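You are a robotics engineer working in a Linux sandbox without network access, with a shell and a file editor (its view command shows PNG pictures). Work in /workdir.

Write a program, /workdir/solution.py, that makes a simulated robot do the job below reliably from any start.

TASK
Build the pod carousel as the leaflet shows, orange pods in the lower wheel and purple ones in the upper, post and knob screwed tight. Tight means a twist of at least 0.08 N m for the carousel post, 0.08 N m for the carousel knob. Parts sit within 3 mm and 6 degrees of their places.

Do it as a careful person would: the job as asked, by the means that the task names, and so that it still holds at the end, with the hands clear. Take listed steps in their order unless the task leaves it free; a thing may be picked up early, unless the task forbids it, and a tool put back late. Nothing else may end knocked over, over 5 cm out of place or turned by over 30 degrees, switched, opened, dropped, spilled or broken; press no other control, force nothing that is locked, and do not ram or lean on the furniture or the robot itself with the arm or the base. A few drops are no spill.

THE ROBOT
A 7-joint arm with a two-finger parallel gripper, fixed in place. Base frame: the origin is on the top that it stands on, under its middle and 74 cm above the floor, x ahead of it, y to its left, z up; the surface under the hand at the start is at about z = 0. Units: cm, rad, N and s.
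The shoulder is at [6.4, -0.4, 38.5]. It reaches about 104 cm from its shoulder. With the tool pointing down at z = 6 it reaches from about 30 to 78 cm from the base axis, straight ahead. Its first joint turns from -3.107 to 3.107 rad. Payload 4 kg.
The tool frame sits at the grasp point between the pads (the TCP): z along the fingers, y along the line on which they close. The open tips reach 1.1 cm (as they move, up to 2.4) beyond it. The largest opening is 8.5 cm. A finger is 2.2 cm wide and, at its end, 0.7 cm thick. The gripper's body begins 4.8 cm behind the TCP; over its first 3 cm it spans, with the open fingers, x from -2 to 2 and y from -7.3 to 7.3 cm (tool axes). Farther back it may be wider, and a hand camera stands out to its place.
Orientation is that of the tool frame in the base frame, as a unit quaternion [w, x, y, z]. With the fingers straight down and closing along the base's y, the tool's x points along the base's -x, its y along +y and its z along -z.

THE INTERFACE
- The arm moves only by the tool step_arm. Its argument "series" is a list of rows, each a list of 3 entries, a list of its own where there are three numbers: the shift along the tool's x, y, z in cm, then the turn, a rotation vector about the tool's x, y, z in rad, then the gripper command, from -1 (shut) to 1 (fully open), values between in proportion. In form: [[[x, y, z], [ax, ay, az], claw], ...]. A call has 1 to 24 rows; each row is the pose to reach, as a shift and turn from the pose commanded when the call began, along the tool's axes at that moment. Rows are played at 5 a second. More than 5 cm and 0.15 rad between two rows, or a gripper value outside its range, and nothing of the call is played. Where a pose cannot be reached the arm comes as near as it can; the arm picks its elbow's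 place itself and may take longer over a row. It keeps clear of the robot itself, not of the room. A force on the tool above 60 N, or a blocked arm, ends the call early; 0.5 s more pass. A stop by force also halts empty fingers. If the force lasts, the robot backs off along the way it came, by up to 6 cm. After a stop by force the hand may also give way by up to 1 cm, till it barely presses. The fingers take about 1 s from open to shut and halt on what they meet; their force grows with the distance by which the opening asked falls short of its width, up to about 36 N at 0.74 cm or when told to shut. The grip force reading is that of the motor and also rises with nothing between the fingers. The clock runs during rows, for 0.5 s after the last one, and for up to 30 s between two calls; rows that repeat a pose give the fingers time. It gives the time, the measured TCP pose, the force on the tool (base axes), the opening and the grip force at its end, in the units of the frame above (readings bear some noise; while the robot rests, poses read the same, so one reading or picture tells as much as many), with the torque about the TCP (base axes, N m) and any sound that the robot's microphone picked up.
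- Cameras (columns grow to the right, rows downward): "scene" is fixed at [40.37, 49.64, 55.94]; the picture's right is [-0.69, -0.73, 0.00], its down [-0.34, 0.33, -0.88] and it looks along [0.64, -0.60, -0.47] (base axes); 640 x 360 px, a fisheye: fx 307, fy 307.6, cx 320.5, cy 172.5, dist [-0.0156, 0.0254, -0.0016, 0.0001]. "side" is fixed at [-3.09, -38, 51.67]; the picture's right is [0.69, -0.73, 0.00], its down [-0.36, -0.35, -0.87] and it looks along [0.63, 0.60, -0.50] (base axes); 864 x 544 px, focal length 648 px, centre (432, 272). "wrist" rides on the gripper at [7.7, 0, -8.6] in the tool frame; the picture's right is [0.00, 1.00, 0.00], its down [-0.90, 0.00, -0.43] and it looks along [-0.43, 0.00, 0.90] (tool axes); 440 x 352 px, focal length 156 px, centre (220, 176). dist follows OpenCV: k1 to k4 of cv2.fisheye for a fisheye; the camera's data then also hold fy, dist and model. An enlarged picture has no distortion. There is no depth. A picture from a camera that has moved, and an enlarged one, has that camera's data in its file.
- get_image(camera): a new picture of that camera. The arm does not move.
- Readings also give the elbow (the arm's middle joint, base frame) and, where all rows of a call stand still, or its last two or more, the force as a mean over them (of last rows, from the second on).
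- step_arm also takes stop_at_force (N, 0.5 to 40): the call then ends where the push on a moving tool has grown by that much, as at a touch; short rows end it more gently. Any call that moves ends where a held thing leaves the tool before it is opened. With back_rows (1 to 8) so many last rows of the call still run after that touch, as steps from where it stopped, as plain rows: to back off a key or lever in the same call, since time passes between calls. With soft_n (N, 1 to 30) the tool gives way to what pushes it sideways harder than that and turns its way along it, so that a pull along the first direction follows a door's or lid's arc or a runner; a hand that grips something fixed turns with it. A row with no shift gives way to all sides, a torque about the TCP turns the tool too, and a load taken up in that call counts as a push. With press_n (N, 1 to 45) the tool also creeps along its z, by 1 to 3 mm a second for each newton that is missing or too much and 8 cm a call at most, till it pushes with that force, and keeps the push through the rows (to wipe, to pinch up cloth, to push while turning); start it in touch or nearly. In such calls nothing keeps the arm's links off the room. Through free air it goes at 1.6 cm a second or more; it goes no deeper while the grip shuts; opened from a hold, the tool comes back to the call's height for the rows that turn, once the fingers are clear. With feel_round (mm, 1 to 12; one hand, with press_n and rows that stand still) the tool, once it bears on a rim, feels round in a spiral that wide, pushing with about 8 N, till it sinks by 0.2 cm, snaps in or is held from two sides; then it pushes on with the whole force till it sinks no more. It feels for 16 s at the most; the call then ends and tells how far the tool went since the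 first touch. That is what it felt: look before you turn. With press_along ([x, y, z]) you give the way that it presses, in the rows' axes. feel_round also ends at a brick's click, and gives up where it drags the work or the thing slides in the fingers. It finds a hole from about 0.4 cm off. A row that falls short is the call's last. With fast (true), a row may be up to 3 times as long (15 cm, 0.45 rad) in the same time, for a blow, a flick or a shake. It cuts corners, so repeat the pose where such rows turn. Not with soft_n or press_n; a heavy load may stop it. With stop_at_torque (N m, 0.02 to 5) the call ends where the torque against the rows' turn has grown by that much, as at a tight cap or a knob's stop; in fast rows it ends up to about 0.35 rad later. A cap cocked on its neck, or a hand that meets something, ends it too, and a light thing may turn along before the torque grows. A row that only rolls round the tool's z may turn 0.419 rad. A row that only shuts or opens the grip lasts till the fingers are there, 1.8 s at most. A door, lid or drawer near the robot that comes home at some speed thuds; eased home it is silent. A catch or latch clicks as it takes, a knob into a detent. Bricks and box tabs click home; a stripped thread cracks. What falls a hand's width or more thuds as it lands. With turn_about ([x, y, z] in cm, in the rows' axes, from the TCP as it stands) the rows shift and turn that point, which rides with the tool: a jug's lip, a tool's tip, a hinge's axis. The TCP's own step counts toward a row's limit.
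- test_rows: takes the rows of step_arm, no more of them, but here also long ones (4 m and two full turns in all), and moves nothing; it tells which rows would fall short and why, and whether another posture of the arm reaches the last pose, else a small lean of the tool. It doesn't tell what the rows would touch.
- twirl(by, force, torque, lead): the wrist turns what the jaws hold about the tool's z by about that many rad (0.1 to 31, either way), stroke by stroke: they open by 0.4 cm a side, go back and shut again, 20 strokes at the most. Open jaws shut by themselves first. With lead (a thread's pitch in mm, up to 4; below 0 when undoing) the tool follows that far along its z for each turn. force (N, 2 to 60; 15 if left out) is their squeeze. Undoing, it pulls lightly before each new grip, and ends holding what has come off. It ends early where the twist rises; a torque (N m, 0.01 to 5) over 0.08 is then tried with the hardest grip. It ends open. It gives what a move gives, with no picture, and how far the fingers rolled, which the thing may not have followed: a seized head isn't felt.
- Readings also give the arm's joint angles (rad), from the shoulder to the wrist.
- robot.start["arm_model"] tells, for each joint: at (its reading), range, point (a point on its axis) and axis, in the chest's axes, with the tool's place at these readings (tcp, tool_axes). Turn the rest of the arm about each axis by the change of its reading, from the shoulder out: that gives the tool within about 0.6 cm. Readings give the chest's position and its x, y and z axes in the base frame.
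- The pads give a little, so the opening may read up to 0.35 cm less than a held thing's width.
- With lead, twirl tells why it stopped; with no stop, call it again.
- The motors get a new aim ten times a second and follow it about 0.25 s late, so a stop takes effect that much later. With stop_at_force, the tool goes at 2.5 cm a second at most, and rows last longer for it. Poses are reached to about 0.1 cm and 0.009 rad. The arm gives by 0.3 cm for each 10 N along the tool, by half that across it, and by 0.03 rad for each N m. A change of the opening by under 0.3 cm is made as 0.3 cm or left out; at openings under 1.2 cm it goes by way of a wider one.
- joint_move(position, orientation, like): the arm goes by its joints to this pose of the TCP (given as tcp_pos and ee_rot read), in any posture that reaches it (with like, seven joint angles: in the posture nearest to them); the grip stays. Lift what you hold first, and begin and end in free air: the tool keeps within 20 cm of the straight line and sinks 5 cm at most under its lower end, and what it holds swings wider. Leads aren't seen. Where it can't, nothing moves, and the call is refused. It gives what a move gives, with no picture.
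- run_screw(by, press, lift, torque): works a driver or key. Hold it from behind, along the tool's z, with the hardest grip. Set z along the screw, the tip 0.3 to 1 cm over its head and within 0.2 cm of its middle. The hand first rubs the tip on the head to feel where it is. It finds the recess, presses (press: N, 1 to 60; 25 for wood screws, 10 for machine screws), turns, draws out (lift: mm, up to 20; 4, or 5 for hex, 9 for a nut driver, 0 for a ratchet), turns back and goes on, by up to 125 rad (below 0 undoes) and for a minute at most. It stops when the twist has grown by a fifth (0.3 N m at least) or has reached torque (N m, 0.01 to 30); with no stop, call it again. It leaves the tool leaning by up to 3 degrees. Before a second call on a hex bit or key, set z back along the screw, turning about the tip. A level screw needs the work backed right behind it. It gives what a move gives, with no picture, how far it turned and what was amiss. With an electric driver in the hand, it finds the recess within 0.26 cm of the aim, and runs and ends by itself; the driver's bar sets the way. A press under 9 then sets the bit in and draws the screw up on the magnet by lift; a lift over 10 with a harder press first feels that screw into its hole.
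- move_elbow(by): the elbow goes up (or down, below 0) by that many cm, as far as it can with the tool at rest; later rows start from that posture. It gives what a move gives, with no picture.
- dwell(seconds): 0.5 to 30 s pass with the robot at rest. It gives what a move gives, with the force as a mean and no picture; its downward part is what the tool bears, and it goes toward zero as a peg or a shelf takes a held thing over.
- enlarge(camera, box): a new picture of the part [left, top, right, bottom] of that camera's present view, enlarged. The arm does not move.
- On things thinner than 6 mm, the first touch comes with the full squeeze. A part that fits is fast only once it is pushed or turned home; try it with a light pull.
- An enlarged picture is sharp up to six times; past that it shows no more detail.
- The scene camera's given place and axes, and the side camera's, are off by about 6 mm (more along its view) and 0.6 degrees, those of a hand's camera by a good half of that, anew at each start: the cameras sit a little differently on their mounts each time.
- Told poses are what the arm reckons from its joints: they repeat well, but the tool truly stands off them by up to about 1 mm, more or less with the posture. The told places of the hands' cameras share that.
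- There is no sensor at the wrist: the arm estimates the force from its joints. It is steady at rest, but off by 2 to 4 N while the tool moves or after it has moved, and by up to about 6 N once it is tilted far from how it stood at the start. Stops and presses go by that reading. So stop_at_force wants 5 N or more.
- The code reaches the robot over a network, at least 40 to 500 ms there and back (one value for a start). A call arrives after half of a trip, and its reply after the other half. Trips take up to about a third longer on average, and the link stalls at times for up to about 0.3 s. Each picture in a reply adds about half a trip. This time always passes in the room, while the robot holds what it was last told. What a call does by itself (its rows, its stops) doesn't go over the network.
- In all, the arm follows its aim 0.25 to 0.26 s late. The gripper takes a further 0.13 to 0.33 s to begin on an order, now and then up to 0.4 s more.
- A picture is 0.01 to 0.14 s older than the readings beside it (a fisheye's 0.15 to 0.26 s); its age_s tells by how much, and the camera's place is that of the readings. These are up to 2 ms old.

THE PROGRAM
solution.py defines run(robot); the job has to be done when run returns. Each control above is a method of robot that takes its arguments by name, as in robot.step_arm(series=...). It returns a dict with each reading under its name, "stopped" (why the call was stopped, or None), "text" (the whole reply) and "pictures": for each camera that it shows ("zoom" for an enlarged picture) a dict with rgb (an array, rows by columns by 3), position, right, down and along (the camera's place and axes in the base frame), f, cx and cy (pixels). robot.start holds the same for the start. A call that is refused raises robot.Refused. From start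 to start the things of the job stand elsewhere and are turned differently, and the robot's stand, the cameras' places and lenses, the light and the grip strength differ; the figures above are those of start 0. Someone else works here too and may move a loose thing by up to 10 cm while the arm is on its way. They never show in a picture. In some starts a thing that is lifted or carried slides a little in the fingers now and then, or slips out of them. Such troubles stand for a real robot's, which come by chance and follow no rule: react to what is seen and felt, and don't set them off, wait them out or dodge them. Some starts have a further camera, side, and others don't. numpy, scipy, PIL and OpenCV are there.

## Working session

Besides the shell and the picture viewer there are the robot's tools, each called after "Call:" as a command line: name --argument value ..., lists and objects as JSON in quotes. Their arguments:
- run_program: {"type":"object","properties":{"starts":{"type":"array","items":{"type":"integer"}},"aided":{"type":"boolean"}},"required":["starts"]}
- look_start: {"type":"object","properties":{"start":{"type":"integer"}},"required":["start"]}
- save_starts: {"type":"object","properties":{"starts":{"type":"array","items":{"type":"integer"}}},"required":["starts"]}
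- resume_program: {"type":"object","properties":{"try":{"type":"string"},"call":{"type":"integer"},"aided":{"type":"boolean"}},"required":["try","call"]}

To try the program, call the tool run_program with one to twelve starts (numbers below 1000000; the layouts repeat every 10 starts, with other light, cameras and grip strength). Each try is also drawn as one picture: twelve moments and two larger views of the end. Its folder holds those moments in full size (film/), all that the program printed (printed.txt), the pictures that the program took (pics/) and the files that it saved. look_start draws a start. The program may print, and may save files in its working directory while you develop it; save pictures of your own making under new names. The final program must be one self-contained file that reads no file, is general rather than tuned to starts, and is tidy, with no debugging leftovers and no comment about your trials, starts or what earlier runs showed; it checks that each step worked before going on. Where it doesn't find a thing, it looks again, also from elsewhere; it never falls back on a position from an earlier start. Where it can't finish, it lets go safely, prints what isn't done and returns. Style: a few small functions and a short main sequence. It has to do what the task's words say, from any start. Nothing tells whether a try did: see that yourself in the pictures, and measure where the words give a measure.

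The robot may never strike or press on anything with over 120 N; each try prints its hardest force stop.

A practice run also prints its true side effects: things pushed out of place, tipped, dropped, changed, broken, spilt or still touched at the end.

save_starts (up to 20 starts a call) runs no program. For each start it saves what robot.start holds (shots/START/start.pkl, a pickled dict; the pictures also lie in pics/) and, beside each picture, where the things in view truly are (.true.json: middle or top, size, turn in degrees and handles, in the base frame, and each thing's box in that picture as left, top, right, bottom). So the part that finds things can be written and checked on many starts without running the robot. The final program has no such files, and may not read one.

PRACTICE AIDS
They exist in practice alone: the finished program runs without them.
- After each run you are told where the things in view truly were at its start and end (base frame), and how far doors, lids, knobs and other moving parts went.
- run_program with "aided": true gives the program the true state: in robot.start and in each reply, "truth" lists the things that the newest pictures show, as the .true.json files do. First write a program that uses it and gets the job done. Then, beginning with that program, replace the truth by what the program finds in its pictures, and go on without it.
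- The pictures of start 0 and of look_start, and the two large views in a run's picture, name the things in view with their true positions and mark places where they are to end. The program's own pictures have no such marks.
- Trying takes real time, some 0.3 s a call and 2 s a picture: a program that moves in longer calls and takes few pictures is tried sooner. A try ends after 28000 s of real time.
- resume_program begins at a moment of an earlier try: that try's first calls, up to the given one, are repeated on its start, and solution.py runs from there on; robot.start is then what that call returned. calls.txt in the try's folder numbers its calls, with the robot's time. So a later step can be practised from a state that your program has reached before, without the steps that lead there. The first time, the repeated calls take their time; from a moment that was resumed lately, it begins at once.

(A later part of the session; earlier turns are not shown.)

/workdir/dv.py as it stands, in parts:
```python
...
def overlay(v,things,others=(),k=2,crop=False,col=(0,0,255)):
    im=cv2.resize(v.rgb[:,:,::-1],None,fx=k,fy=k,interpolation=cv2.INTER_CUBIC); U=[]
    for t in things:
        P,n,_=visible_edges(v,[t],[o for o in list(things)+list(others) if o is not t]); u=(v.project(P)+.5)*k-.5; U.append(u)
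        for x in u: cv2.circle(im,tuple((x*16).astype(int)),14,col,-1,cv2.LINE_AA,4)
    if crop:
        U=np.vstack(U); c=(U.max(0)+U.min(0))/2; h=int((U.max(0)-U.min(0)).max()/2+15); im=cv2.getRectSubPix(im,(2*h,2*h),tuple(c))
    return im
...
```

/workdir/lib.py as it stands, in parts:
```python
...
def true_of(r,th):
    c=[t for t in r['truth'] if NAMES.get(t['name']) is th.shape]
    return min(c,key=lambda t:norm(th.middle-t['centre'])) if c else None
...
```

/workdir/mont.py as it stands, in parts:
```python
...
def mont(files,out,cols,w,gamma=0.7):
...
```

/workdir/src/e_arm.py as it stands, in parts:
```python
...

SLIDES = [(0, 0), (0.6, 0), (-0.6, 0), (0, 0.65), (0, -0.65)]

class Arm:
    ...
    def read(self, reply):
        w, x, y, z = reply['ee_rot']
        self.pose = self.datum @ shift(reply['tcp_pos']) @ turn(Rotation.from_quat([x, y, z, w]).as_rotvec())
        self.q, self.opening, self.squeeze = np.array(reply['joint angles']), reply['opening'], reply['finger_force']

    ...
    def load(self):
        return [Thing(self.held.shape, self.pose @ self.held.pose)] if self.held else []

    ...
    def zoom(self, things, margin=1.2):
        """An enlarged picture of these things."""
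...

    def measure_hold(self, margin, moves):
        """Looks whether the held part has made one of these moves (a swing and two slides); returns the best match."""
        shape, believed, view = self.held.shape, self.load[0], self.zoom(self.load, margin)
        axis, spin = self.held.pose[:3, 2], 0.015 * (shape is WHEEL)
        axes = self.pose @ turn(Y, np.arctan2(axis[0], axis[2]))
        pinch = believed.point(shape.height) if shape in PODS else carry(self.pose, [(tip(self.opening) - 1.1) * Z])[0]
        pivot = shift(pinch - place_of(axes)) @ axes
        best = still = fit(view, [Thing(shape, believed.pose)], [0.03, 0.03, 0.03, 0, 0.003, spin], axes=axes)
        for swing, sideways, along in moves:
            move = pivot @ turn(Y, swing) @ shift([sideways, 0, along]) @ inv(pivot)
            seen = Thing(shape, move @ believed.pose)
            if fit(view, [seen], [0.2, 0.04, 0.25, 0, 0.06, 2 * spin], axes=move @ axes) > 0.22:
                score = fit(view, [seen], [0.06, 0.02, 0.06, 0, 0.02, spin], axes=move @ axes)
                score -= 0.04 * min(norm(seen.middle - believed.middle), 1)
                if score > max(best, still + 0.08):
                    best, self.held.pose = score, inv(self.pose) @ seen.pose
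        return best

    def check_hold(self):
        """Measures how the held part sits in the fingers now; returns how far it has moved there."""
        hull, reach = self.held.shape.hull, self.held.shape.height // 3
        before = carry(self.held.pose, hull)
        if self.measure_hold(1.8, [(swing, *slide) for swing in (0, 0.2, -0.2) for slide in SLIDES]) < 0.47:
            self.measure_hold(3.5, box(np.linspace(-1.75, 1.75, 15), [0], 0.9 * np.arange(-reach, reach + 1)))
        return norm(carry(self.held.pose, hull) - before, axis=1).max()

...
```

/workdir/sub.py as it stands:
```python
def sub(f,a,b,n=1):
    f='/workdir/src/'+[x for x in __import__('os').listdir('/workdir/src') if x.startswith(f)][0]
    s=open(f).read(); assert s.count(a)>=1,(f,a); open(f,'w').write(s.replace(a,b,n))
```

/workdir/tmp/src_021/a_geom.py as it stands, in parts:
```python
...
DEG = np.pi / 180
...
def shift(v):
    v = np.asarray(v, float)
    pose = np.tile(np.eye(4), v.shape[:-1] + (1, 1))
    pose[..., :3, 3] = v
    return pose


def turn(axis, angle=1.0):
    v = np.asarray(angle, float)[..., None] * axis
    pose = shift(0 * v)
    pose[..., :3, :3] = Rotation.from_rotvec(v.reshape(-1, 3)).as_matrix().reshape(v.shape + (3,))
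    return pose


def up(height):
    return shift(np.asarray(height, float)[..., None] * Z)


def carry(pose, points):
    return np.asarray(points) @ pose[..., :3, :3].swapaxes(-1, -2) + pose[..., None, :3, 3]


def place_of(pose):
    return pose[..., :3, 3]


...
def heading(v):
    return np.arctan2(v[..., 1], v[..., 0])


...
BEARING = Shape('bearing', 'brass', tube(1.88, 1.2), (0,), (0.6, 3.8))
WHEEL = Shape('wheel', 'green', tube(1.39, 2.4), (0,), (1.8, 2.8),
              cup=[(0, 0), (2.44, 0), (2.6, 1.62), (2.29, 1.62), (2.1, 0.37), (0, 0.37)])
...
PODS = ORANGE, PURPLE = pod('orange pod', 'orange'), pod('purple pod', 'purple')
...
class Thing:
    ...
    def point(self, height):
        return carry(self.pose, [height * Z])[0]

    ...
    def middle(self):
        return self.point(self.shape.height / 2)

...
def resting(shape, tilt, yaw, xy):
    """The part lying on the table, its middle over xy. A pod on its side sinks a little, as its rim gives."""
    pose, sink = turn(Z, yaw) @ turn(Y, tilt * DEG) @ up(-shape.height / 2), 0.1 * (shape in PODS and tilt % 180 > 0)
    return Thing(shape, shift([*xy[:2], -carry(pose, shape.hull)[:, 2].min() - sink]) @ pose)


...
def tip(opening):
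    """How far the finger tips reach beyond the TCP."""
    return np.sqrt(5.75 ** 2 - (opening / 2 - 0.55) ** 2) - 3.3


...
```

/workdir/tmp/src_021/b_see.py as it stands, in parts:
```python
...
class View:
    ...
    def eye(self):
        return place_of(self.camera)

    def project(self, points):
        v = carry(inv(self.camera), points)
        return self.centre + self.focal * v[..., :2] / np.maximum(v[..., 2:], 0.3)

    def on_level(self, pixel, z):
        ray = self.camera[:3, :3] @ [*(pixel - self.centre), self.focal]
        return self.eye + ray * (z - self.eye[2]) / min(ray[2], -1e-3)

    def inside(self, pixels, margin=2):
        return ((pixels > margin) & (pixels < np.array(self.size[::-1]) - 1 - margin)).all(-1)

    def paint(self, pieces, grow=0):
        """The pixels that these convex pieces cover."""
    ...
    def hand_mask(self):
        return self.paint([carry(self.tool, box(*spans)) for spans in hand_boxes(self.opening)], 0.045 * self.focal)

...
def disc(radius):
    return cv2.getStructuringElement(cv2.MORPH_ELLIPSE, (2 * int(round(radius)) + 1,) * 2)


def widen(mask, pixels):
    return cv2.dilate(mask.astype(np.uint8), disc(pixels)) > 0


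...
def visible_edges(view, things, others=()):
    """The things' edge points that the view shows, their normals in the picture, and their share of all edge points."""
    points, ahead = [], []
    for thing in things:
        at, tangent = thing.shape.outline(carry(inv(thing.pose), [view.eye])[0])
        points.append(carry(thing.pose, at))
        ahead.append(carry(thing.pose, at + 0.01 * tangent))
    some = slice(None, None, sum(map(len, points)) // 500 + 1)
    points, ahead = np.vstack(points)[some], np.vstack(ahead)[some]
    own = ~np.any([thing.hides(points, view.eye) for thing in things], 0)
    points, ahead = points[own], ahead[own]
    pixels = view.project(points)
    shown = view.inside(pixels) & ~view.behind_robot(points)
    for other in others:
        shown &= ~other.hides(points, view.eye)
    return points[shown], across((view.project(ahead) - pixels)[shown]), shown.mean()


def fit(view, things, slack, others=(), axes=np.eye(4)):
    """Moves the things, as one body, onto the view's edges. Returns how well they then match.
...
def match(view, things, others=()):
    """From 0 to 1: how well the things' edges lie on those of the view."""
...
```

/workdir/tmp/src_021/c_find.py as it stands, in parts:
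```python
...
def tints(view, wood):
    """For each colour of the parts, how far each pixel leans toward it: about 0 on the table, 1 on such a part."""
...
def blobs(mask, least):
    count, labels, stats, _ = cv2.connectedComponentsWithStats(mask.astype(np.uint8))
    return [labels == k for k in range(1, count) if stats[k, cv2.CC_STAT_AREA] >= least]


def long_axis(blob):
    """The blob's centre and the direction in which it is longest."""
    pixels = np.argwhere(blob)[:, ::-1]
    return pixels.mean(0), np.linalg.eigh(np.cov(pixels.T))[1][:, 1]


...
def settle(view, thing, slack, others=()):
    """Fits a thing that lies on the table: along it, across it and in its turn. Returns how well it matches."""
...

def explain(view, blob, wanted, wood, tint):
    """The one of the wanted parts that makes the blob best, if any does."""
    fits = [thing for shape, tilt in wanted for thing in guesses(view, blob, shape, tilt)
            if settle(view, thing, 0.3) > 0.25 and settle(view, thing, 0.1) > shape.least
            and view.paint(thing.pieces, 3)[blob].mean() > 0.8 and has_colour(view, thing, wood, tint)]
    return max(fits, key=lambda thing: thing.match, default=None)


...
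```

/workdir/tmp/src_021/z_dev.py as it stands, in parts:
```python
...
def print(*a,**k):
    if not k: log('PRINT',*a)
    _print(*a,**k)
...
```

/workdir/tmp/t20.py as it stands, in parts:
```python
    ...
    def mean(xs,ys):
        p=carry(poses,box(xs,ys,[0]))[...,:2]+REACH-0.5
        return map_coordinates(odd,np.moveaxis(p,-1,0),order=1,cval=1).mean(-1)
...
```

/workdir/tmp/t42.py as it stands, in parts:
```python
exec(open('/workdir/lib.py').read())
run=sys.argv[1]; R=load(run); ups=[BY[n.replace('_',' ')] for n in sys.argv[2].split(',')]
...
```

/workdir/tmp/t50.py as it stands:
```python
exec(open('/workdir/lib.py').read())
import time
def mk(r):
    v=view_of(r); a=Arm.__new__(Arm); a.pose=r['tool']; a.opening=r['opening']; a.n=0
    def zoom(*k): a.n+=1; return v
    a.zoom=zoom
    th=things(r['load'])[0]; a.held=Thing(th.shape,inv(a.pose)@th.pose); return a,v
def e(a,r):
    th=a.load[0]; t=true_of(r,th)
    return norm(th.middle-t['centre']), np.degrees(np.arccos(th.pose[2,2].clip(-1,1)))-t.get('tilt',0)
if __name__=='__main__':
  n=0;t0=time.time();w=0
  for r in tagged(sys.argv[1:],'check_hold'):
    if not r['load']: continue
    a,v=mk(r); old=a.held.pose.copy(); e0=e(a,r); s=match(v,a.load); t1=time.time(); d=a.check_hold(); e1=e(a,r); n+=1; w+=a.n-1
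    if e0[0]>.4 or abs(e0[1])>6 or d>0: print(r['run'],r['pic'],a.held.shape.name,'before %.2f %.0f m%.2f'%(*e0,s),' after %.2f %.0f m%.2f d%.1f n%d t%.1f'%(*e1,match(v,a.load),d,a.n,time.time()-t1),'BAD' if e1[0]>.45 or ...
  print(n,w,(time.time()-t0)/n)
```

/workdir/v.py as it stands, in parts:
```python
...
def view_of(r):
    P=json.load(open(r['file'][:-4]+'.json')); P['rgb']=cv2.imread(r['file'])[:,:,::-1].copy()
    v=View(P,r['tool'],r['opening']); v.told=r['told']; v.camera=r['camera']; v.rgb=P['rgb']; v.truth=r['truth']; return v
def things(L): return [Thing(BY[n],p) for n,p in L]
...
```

View /workdir/tmp/a.png

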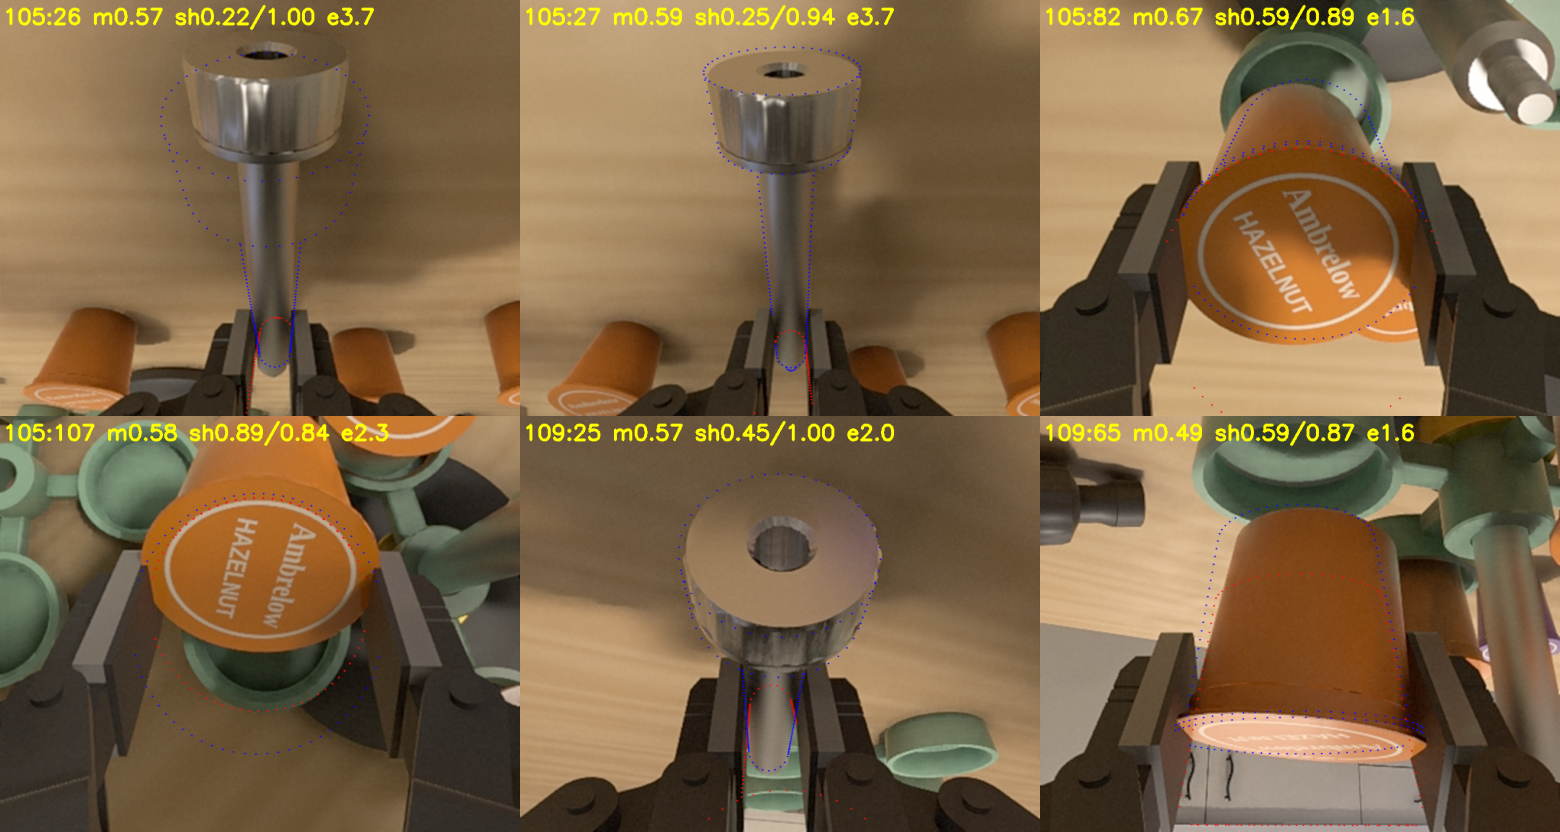

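```bash
cd /workdir && export OMP_NUM_THREADS=1; cat > tmp/e51.py <<'E'
exec(open('sub.py').read())
s=open('src/e_arm.py').read()
i,j=s.index('    def measure_hold('),s.index('    def check_hold(')
s=s[:i]+'''    def measure_hold(self, margin, moves):
        """Looks whether the held part has made one of these moves (a swing and two slides); returns the best match."""
        def score(seen, axes, slack):
            edges = fit(view, [seen], slack, axes=axes) * min(visible_edges(view, [seen])[2] / 0.8, 1)
            mask = view.paint(seen.pieces)
            return edges - (foreign & mask).sum() / (mask.sum() + 1) - 0.04 * min(norm(seen.middle - believed.middle), 1)

        shape, believed, view = self.held.shape, self.load[0], self.zoom(self.load, margin)
        pod, axis, spin = shape in PODS, self.held.pose[:3, 2], 0.015 * (shape is WHEEL)
        foreign = pod & ~binary_fill_holes(widen(tints(view, self.room.wood)[shape.colour] > 0.4, 3) | view.hand_mask())
        axes = self.pose @ turn(Y, np.arctan2(axis[0], axis[2]))
        pinch = believed.point(shape.height) if pod else carry(self.pose, [(tip(self.opening) - 1.1) * Z])[0]
        pivot = shift(pinch - place_of(axes)) @ axes
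        best = still = score(Thing(shape, believed.pose), axes, [0.03, 0.03, 0.03, 0, 0.003, spin])
        for swing, sideways, along in moves:
            move = pivot @ turn(Y, swing) @ shift([sideways, 0, along]) @ inv(pivot)
            seen = Thing(shape, move @ believed.pose)
            if score(seen, move @ axes, [0.2, 0.04 + 0.06 * pod, 0.25, 0.04 * pod, 0.06, 2 * spin]) > 0.2:
                if (result := score(seen, move @ axes, [0.06, 0.02, 0.06, 0.015 * pod, 0.02, spin])) > max(best, still + 0.08):
                    best, self.held.pose = result, inv(self.pose) @ seen.pose
        return best

'''+s[j:]
open('src/e_arm.py','w').write(s)
sub('b','shown.mean()','shown.sum() / max(len(shown), 1)')
E
python tmp/e51.py; sed -i 's/a.zoom=zoom/a.zoom=zoom; a.room=Room.__new__(Room); a.room.wood=r["wood"]/' tmp/t50.py
(python tmp/t50.py 019 '020_start10[0-3]' > tmp/o1.txt &  python tmp/t50.py '020_start10[4-9]' > tmp/o2.txt; wait); cat tmp/o1.txt tmp/o2.txt
```

```text
020_start101 26 post before 3.12 -0 m0.15  after 0.16 -0 m0.49 d3.2 n2 t8.2 
020_start101 67 orange pod before 0.29 -5 m0.31  after 0.12 0 m0.59 d0.6 n1 t1.2 
020_start102 30 post before 0.19 -7 m0.15  after 0.05 0 m0.47 d1.0 n2 t7.9 
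020_start102 116 purple pod before 0.13 -3 m0.24  after 0.16 -3 m0.80 d0.2 n1 t0.7 
020_start102 137 purple pod before 0.10 -7 m0.20  after 0.14 -1 m0.79 d0.4 n1 t0.7 
020_start102 164 knob before 0.10 -2 m0.21  after 0.21 1 m0.57 d0.4 n1 t1.3 
020_start103 71 orange pod before 0.15 -0 m0.21  after 0.11 -0 m0.65 d0.2 n1 t1.5 
020_start103 103 orange pod before 0.14 0 m0.19  after 0.19 0 m0.69 d0.2 n1 t1.1 
71 16 2.207787533880959
020_start104 76 sleeve before 0.12 0 m0.45  after 0.15 1 m0.59 d0.3 n1 t0.9 
020_start104 108 knob before 0.23 0 m0.39  after 0.17 2 m0.59 d0.4 n1 t0.9 
020_start105 26 post before 0.62 11 m0.18  after 0.05 -0 m0.40 d1.9 n2 t8.6 
020_start105 50 bearing before 0.10 -21 m0.34  after 0.19 -1 m0.65 d0.8 n1 t0.8 
020_start105 82 orange pod before 0.24 -3 m0.24  after 0.18 0 m0.69 d0.4 n1 t1.1 
020_start105 107 orange pod before 2.51 -52 m0.12  after 0.14 7 m0.52 d5.2 n2 t2.9 BAD
020_start106 74 orange pod before 0.12 -0 m0.36  after 0.23 -1 m0.60 d0.3 n1 t1.2 
020_start106 77 orange pod before 3.24 -88 m0.23  after 2.28 -78 m0.56 d1.9 n1 t1.2 BAD
020_start106 80 orange pod before 2.33 -80 m0.40  after 2.26 -57 m0.44 d2.9 n2 t3.5 BAD
020_start107 78 wheel before 0.21 -14 m0.31  after 0.07 -2 m0.49 d1.5 n2 t2.9 
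020_start107 116 knob before 0.11 -1 m0.29  after 0.07 0 m0.59 d0.2 n1 t1.0 
020_start109 65 orange pod before 0.27 -6 m0.25  after 0.11 -0 m0.62 d0.5 n1 t1.2 
020_start109 112 knob before 0.11 4 m0.32  after 0.36 -1 m0.45 d0.5 n2 t4.3 
020_start109 141 knob before 0.17 0 m0.18  after 0.12 0 m0.55 d0.3 n1 t1.3 
95 24 2.2312754882009407
```

```bash
cd /workdir && export OMP_NUM_THREADS=1; cat > tmp/t52.py <<'E'
exec(open('/workdir/tmp/t50.py').read().split("\nif __name__")[0])
ims=[]
for s in sys.argv[1:]:
    run,p=s.split(':'); r=load('020_start'+run)[int(p)]; a,v=mk(r); a.check_hold()
    im=overlay(v,a.load); t=tints(v,r['wood'])[a.held.shape.colour]
    ims+= [im, cv2.applyColorMap(cv2.resize((t.clip(0,2)*127).astype(np.uint8),im.shape[1::-1]),cv2.COLORMAP_JET)]
mont(ims,'/workdir/tmp/a.png',4,390)
E
python tmp/t52.py 106:77 106:80 105:107 109:65
```

```text
(no output)
```

View /workdir/tmp/a.png

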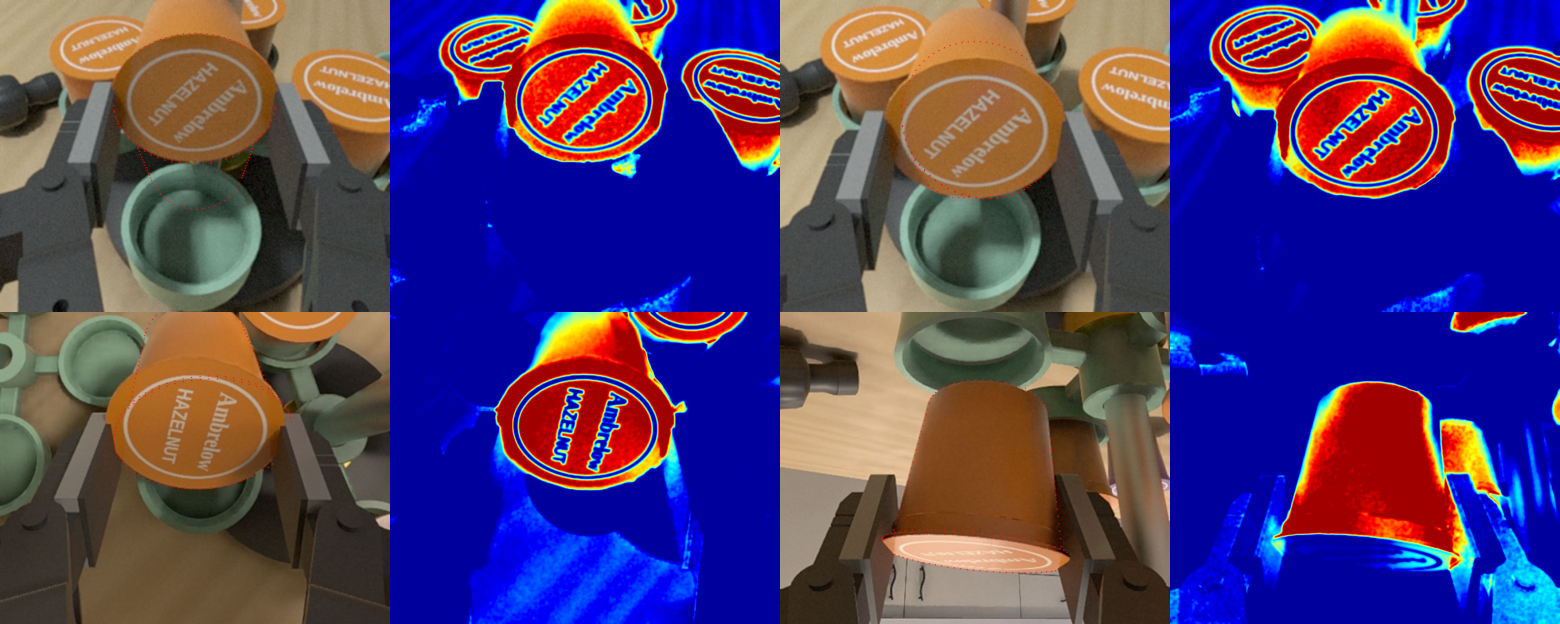

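```bash
cd /workdir && export OMP_NUM_THREADS=1; cat > tmp/e52.py <<'E'
exec(open('sub.py').read())
sub('e','''        foreign = pod & ~binary_fill_holes(widen(tints(view, self.room.wood)[shape.colour] > 0.4, 3) | view.hand_mask())
''','''        own = binary_fill_holes(widen(tints(view, self.room.wood)[shape.colour] > 0.4, 3))
        foreign = pod & ~own & ~view.hand_mask() & (view.image[..., 0] < GLARE)
''')
sub('e','SLIDES = [','GLARE = np.log(185)\nSLIDES = [')
E
python tmp/e52.py
(python tmp/t50.py 019 '020_start10[0-3]' > tmp/o1.txt &  python tmp/t50.py '020_start10[4-9]' > tmp/o2.txt; wait); cat tmp/o1.txt tmp/o2.txt | grep -v "knob\|post\|sleeve"
```

```text
020_start101 67 orange pod before 0.29 -5 m0.31  after 0.12 0 m0.59 d0.6 n1 t1.1 
020_start102 116 purple pod before 0.13 -3 m0.24  after 0.16 -3 m0.80 d0.2 n1 t0.7 
020_start102 137 purple pod before 0.10 -7 m0.20  after 0.14 -1 m0.79 d0.4 n1 t0.7 
020_start103 71 orange pod before 0.15 -0 m0.21  after 0.11 -0 m0.65 d0.2 n1 t1.4 
020_start103 103 orange pod before 0.14 0 m0.19  after 0.19 0 m0.69 d0.2 n1 t1.1 
71 16 1.8034338548149862
020_start105 50 bearing before 0.10 -21 m0.34  after 0.19 -1 m0.65 d0.8 n1 t1.1 
020_start105 82 orange pod before 0.24 -3 m0.24  after 0.18 0 m0.69 d0.4 n1 t1.2 
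020_start105 107 orange pod before 2.51 -52 m0.12  after 0.14 7 m0.52 d5.2 n2 t2.8 BAD
020_start106 74 orange pod before 0.12 -0 m0.36  after 0.23 -1 m0.60 d0.3 n1 t1.1 
020_start106 77 orange pod before 3.24 -88 m0.23  after 0.12 0 m0.65 d7.0 n2 t3.1 
020_start106 80 orange pod before 2.33 -80 m0.40  after 2.26 -57 m0.44 d2.9 n2 t3.4 BAD
020_start107 78 wheel before 0.21 -14 m0.31  after 0.07 -2 m0.49 d1.5 n2 t2.7 
020_start109 65 orange pod before 0.27 -6 m0.25  after 0.11 -0 m0.62 d0.5 n1 t1.1 
95 25 2.0602564359966076
```

```bash
cd /workdir && export OMP_NUM_THREADS=1; cat > tmp/t53.py <<'E'
exec(open('/workdir/lib.py').read())
R=load('020_start103'); th=resting(ORANGE,82,0,(58.1,26.2)); L=[]
for k,r in R.items():
    if 105<k<420 and 'file' in r:
        v=view_of(r); u=v.project(th.middle[None])[0]
        if v.inside(u[None],30)[0] and norm(v.eye-th.middle)<42 and v.focal>200: L.append((k,v,u))
print([k for k,_,_ in L])
ims=[]
for k,v,u in L[:12]:
    h=int(9*v.focal/norm(v.eye-th.middle)); im=cv2.resize(cv2.getRectSubPix(v.rgb[:,:,::-1].copy(),(2*h,2*h),tuple(u)),(400,400)); cv2.putText(im,str(k),(5,30),0,1,(0,255,255),2); ims.append(im)
mont(ims,'/workdir/tmp/a.png',4,380)
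E
python tmp/t53.py; cat tmp/t42.py
```

```text
[107, 109, 110, 116, 119, 121, 123, 124, 128, 138, 150, 180, 190, 222, 226, 236, 248, 266, 271, 273, 275, 276, 280, 322, 326, 330, 348, 366, 370, 380, 392, 394, 398, 408]
exec(open('/workdir/lib.py').read())
run=sys.argv[1]; R=load(run); ups=[BY[n.replace('_',' ')] for n in sys.argv[2].split(',')]
for pic in map(int,sys.argv[3:]):
    r=R[pic]; v=view_of(r); room=Room(things(r['stack']),r['wood']); room.upset=set(ups)
    room.loose=[]; t0=time.time(); room.see(v,things(r['load']))
    out=[]
    for th in room.loose:
        t=true_of(r,th); e=norm(th.middle-t['centre']) if t else 99
        if th.shape.colour in [u.colour for u in ups]+['orange'] or e>1.5: out.append('%s%s m%.2f e%.1f'%(th.shape.name[:3],'L' if th.lying else 'O' if th.pose[2,2]<0 else '',th.match,e))
    print(pic,'%.1fs'%(time.time()-t0),'; '.join(out))
```

View /workdir/tmp/a.png

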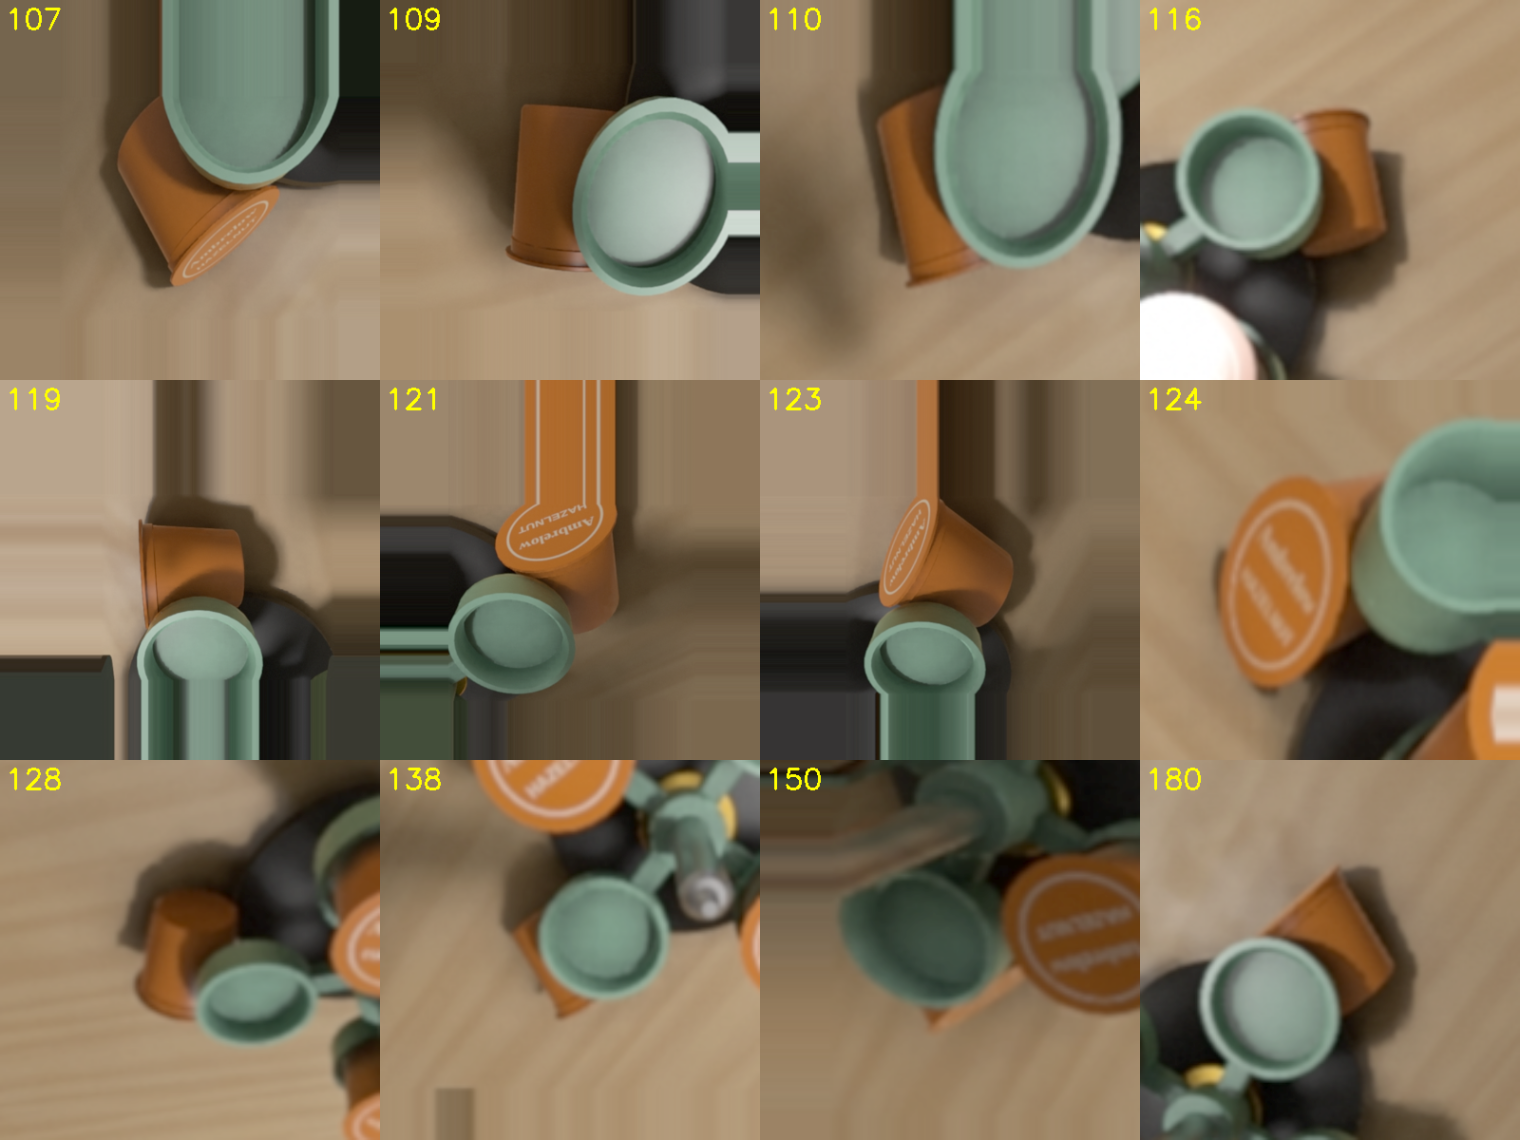

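```bash
cd /workdir && awk '$1>=378 && $1<=470' runs/020_start103/trace.txt | grep -v "\. joint\|\. step\|^[0-9]* [0-9]* *[a-z_]* *$" | cut -c1-170 | head -60; cat tmp/t44.py
```

```text
378 844   = locate_carousel  pic105 m0.51 [52.06 20.73] err[-0.04  0.03  0.  ] tilt 0/0 err[-0.04  0.03  0.05] tilt 0/0 yaw 44/45
378 844   shows orange pod 0.73 err[-0.06  0.03  0.01] tilt 0/0
378 844   shows orange pod 0.49 err[-0.19  0.06  0.01] tilt 0/0
378 844  ======== advance 6 orange pod cpu 92
378 844  approach orange pod None
378 844   search orange pod
378 844   = search <orange pod [57.65 26.64  2.1 ] m0.49> 
378 844   plan_pull <orange pod [57.65 26.64  2.1 ] m0.49>
378 844   plan_grasp <orange pod [57.65 26.64  2.1 ] m0.49> 6
378 844   examine <orange pod [57.65 26.64  2.1 ] m0.49> ()
379 848    confirm <orange pod [57.65 26.64  2.1 ] m0.49>
381 848    = confirm None pic107 m0.24 
382 854    confirm <orange pod [57.65 26.64  2.1 ] m0.49>
384 854    = confirm None pic109 m0.22 
384 854   search orange pod
384 854    look_round [54.5 39.5  0. ]
387 857    look_round [82.5 36.5  0. ]
390 863    look_round [45.5 54.5  0. ]
394 871    look_round [63.5 24.5  0. ]
398 877   = search <orange pod [58.39 24.89  2.21] m0.43> 
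398 877   plan_grasp <orange pod [58.39 24.89  2.21] m0.43> 24
398 877   = plan_grasp [58.39 24.89  4.74] yaw25 lean0 o6.4 
400 890   confirm <orange pod [58.39 24.89  2.21] m0.43>
402 890   = confirm None pic119 m0.20 
402 890   examine <orange pod [58.39 24.89  2.21] m0.43> ([58.29 30.23 22.78], [60.37 21.93 22.39])
403 895    confirm <orange pod [58.39 24.89  2.21] m0.43>
405 895    = confirm None pic121 m0.17 
406 898    confirm <orange pod [58.39 24.89  2.21] m0.43>
408 898    = confirm None pic123 m0.24 
408 898   search orange pod
408 898    look_round [54.5 39.5  0. ]
412 909    look_round [82.5 36.5  0. ]
417 925    look_round [62.5 22.5  0. ]
421 937    look_round [45.5 54.5  0. ]
425 949    look_round [41.5 28.5  0. ]
428 953    look_round [85.5 19.5  0. ]
432 959    look_round [98.5 30.5  0. ]
435 966    look_round [51.5  9.5  0. ]
439 976    look_round [63.5 54.5  0. ]
443 984    look_round [95.5 47.5  0. ]
446 990    look_round [54.5 69.5  0. ]
450 996    look_round [32.5 43.5  0. ]
454 1002    look_round [80.5 56.5  0. ]
457 1011    look_round [34.5 12.5  0. ]
461 1019    look_round [23.5 28.5  0. ]
464 1023    look_round [71.5 71.5  0. ]
469 1035    look_round [32.5 -4.5  0. ]
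exec(open('lib.py').read())
rng=np.random.default_rng(int(sys.argv[1]))
arm=restore('runs/012_start34/state_6_*'); r=arm.room; print([ (t.shape.name[:3],t.middle[:2].round().tolist()) for t in r.loose+r.stack[:1]])
r.loose=[t for t in r.loose if t.shape is not ORANGE]
def test(p):
    r.loose.append(p); a=awkwardness(r.relief(),p); t0=time.time(); P=plan_pull(arm,p) if np.isinf(a) else None
    print(p.shape.name[:3],p.middle.round(1),p.pose[:3,2].round(1),'awk %.1f'%a,P and desc(P.tool)+' from %s o%.1f'%(P.entry[:2,3].round(),P.opening),'%.1fs'%(time.time()-t0)); r.loose.remove(p)
for xy in((7.6,20.1),(9,17),(3,19),(12,14),(13,-9),(10,-12),(14.5,0)): test(resting(ORANGE,0,0,xy))
for k in range(14):
    a=rng.uniform(-1,1.5); p=resting(ORANGE,82,a+rng.uniform(-1,1)*3.14,14.4*np.array([np.cos(a),np.sin(a)])); test(p)
for k in range(10):
    a=rng.uniform(-3.1,3.1); sh,t,d=[(ORANGE,82,8.3),(BEARING,0,8),(KNOB,78,7.8),(SLEEVE,90,7.8),(ORANGE,180,8.6)][k%5]; p=resting(sh,t,rng.uniform(-1,1)*3.14,r.stack[0].middle[:2]+d*np.array([np.cos(a),np.sin(a)])); test(p)
```

```bash
cd /workdir && export OMP_NUM_THREADS=1; cat > tmp/e53.py <<'E'
exec(open('sub.py').read())
s=open('src/c_find.py').read()
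s+='''

def strays(view, wood, shape, known):
    """Blobs of a pod's colour that lie against known things, but that none of these accounts for."""
    scale, tint = view.focal / view.eye[2], tints(view, wood)[shape.colour]
    alike = [thing for thing in known if thing.shape is shape or (thing.shape, shape) == (BEARING, ORANGE)]
    seed = binary_fill_holes(tint > 0.6) & ~view.paint([piece for thing in alike for piece in thing.pieces], 0.3 * scale)
    near = view.paint([piece for thing in known for piece in thing.pieces], 0.5 * scale)
    seed = cv2.morphologyEx(seed.astype(np.uint8), cv2.MORPH_OPEN, disc(0.4 * scale))
    return [blob for blob in blobs(seed, 5 * scale ** 2) if near[blob].any() and blob.sum() < 80 * scale ** 2]


def fit_askew(view, blob, shape, others):
    """The pod that makes the blob, if it may be half hidden and lie in any way, also on top of other things."""
    centre, hidden = long_axis(blob)[0], view.paint([piece for thing in others for piece in thing.pieces]) | view.hand_mask()
    worth = np.pad(np.where(blob, 1, np.where(hidden, -0.2, -1)).astype(np.float32)[::4, ::4], 8)
    starts, fits = [], []
    for level, tilt in product((2.1, 4.5, 7.5, 11, 14.5), (0, 45, 82, 110, 145, 180)):
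        for yaw in range(0, 360, 20) if tilt % 180 else [0]:
            thing = Thing(shape, shift(view.on_level(centre, level)) @ turn(Z, yaw * DEG) @ turn(Y, tilt * DEG) @ up(-2.4))
            overlap = cv2.matchTemplate(worth, view.paint(thing.pieces)[::4, ::4].astype(np.float32), cv2.TM_CCORR)
            _, best, _, step = cv2.minMaxLoc(overlap)
            thing.pose = shift(view.on_level(centre + 4 * np.subtract(step, 8), level) - thing.point(2.4)) @ thing.pose
            starts.append((best, thing))
    for _, thing in sorted(starts, key=lambda start: -start[0])[:24]:
        if settle_freely(view, thing, 0.25, others) > 0.3 and settle_freely(view, thing, 0.08, others) > shape.least:
            for tilt in shape.rests:
                rest = resting(shape, tilt, heading(thing.pose[:3, 2]), view.on_level(view.project([thing.middle])[0], 2.15))
                if norm(rest.middle - thing.middle) < 1.5 and norm(rest.pose[:3, 2] - thing.pose[:3, 2]) < 0.2:
                    if settle(view, rest, 0.1, others) > thing.match - 0.08:
                        thing = rest
            if view.paint(thing.pieces, 3)[blob].mean() > 0.9 and visible_edges(view, [thing], others)[2] > 0.55:
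                fits += [thing] * (thing.middle[2] > 1.9)
    return max(fits, key=lambda thing: thing.match, default=None)
'''
open('src/c_find.py','w').write(s)
sub('c','''def explain(''','''def settle_freely(view, thing, slack, others):
    """Fits a thing in its place, its distance and its tilt. Returns how well it matches."""
    sight = thing.middle - view.eye
    axes = turn(Z, heading(sight)) @ turn(Y, np.arccos(sight[2] / norm(sight)))
    thing.match = fit(view, [thing], slack * np.array([1, 1, 4, 0.5, 0.5, 0.5]), others, axes)
    thing.blur = norm(sight) / view.focal
    return thing.match


def explain(''')
E
python tmp/e53.py; cat > tmp/t54.py <<'E'
exec(open('/workdir/lib.py').read())
ims=[]
for s in sys.argv[1:]:
    run,ps=s.split(':'); R=load('020_start'+run)
    for p in ps.split(','):
        r=R[int(p)]; v=view_of(r); stack=things(r['stack'])
        stack=[t for t in stack if t.shape not in PODS or norm(t.middle-true_of(r,t)['centre'])<.5] if all(true_of(r,t) for t in stack if t.shape in PODS) else stack
        t0=time.time(); B=strays(v,r['wood'],ORANGE,stack); T=[t for b in B if (t:=fit_askew(v,b,ORANGE,stack))]
        print(run,p,'f%.0f'%v.focal,len(B),['m%.2f e%s tilt %.0f/%s'%(t.match,(t.middle-true_of(r,t)['centre']).round(1),np.degrees(np.arccos(t.pose[2,2])),true_of(r,t)['tilt']) for t in T],'%.1fs'%(time.time()-t0),flush=True)
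        im=overlay(v,T,stack); cv2.putText(im,run+':'+p,(5,40),0,1.4,(0,255,255),3); ims.append(im)
mont(ims,'/workdir/tmp/a.png',4,390)
E
python tmp/t54.py 103:107,109,110,119,121,123 106:82,83,84 105:109,110,111
```

```text
Traceback (most recent call last):
  File "/workdir/tmp/t54.py", line 8, in <module>
    t0=time.time(); B=strays(v,r['wood'],ORANGE,stack); T=[t for b in B if (t:=fit_askew(v,b,ORANGE,stack))]
                                                                               ~~~~~~~~~^^^^^^^^^^^^^^^^^^
  File "<string>", line 563, in fit_askew
TypeError: can't multiply sequence by non-int of type 'numpy.bool'
```

View /workdir/tmp/a.png

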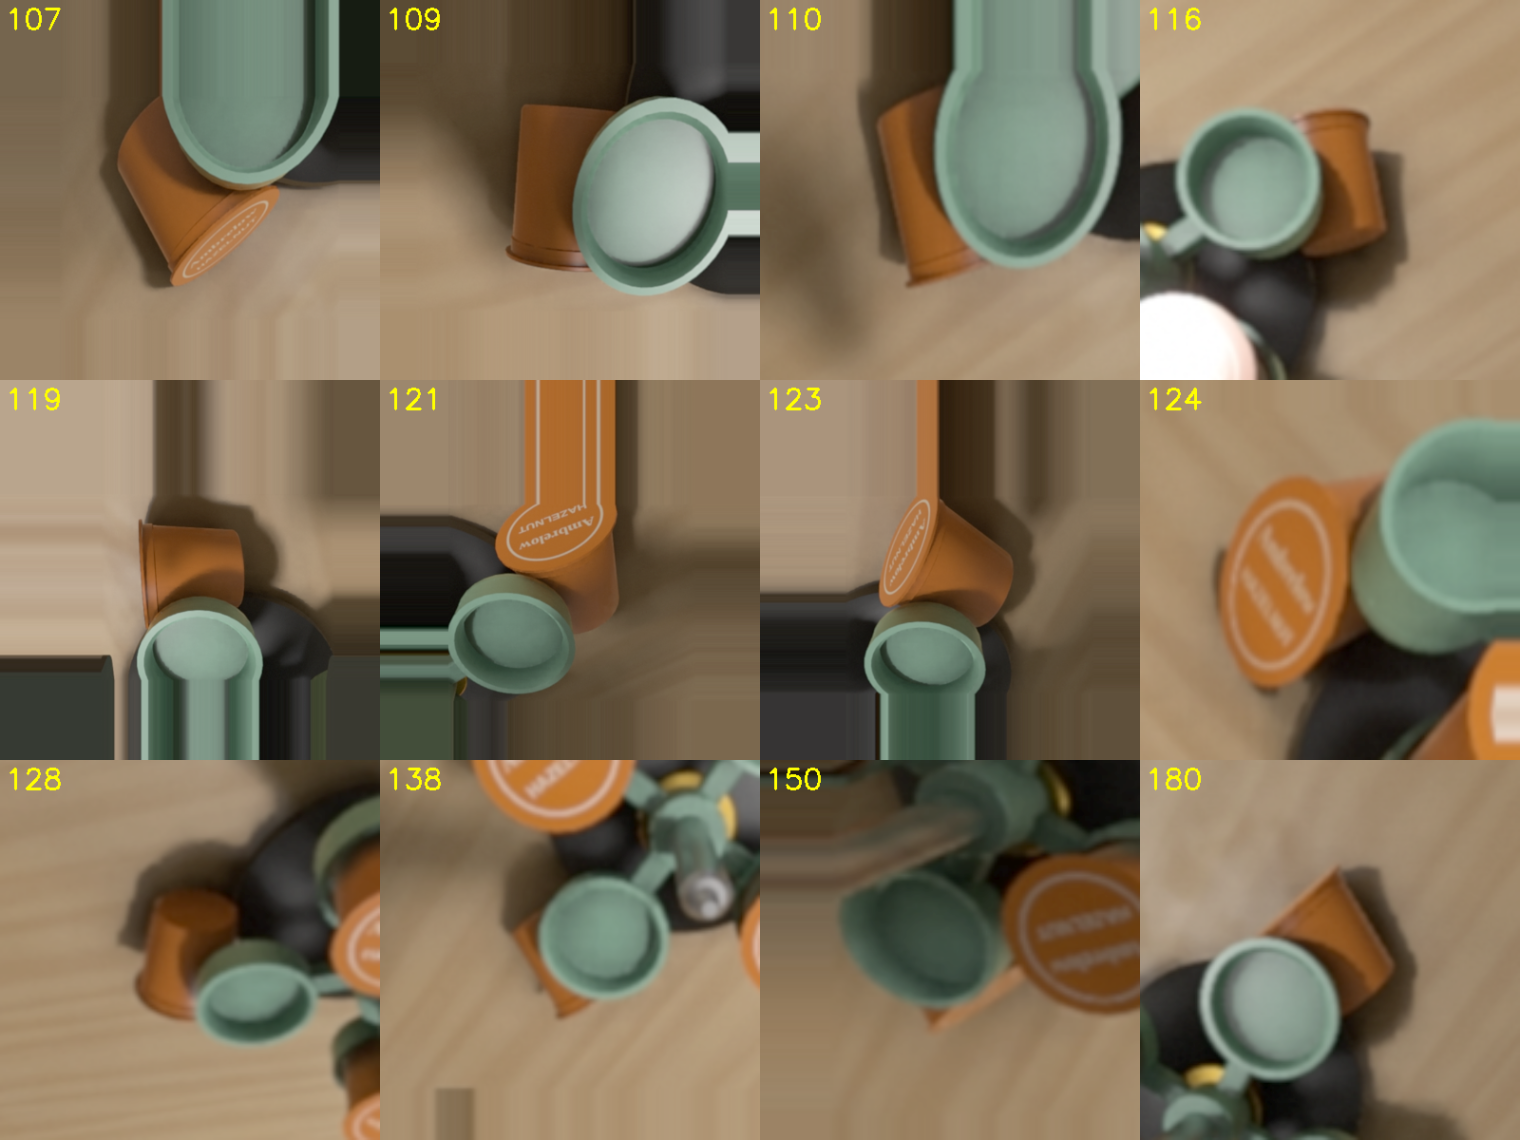

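```bash
cd /workdir && export OMP_NUM_THREADS=1; cat > tmp/e54.py <<'E'
exec(open('sub.py').read())
sub('c','''            if view.paint(thing.pieces, 3)[blob].mean() > 0.9 and visible_edges(view, [thing], others)[2] > 0.55:
                fits += [thing] * (thing.middle[2] > 1.9)
''','''            shown = view.paint(thing.pieces, 3)[blob].mean() > 0.9 and visible_edges(view, [thing], others)[2] > 0.55
            if shown and thing.middle[2] > 1.9:
                fits.append(thing)
''')
E
python tmp/e54.py; python tmp/t54.py 103:107,109,110,119,121,123 106:82,83,84 105:109,110,111
```

```text
103 107 f691 1 ['m0.62 e[-0.  -0.  -0.1] tilt 81/82'] 2.2s
103 109 f615 1 [] 3.0s
103 110 f274 1 ['m0.48 e[-0.   0.2 -0.2] tilt 104/82'] 3.9s
103 119 f777 1 [] 3.1s
103 121 f761 2 [] 3.4s
103 123 f762 1 [] 2.1s
106 82 f421 1 ['m0.61 e[-0.  -0.  -0.4] tilt 103/104'] 3.8s
106 83 f417 0 [] 0.0s
106 84 f501 1 ['m0.54 e[ 0.  0. -0.] tilt 104/104'] 3.7s
105 109 f385 1 ['m0.54 e[0.1 0.  0.6] tilt 104/106'] 4.1s
105 110 f470 1 ['m0.63 e[-0.  -0.1 -0.2] tilt 105/106'] 3.6s
105 111 f400 1 ['m0.71 e[ 0.1 -0.1 -0.2] tilt 105/106'] 4.1s
```

View /workdir/tmp/a.png

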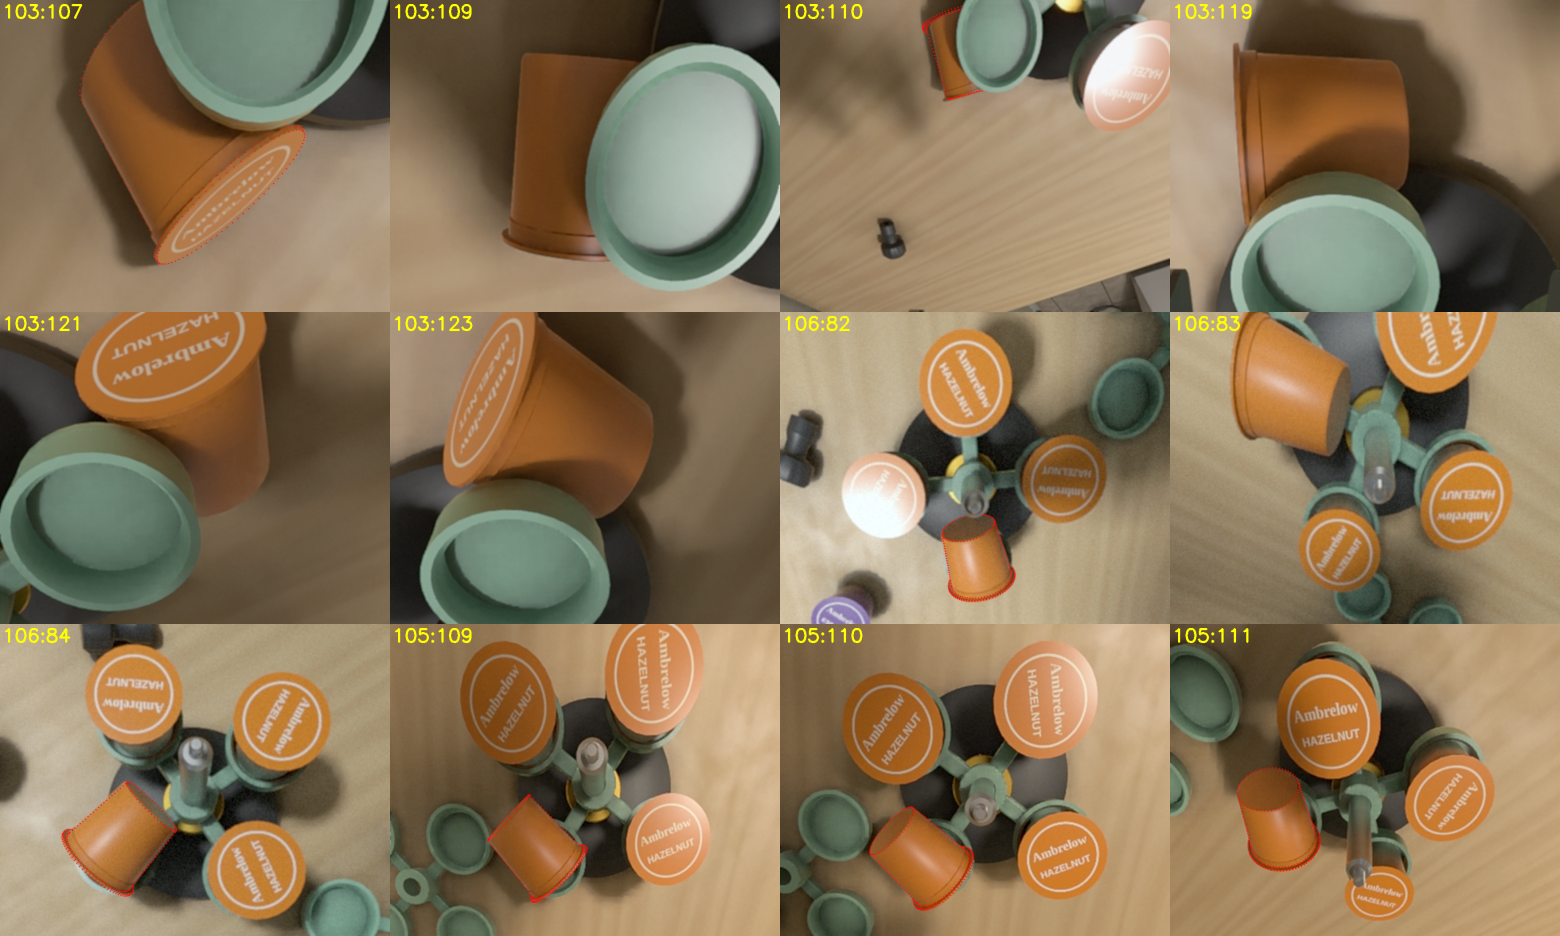

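```bash
cd /workdir && export OMP_NUM_THREADS=1; cat > tmp/t55.py <<'E'
exec(open('/workdir/lib.py').read())
R=load('020_start103'); ims=[]
for p in (109,119,121,123):
    r=R[p]; v=view_of(r); t=tints(v,r['wood'])['orange']; sm=cv2.GaussianBlur(v.image,(0,0),.7); red=sm[...,1]-r['wood'][0]
    ims+=[cv2.applyColorMap((x.clip(0,2)*127).astype(np.uint8),cv2.COLORMAP_JET) for x in (t,red/.2)]
mont(ims,'/workdir/tmp/a.png',4,390)
E
python tmp/t55.py
```

```text
(no output)
```

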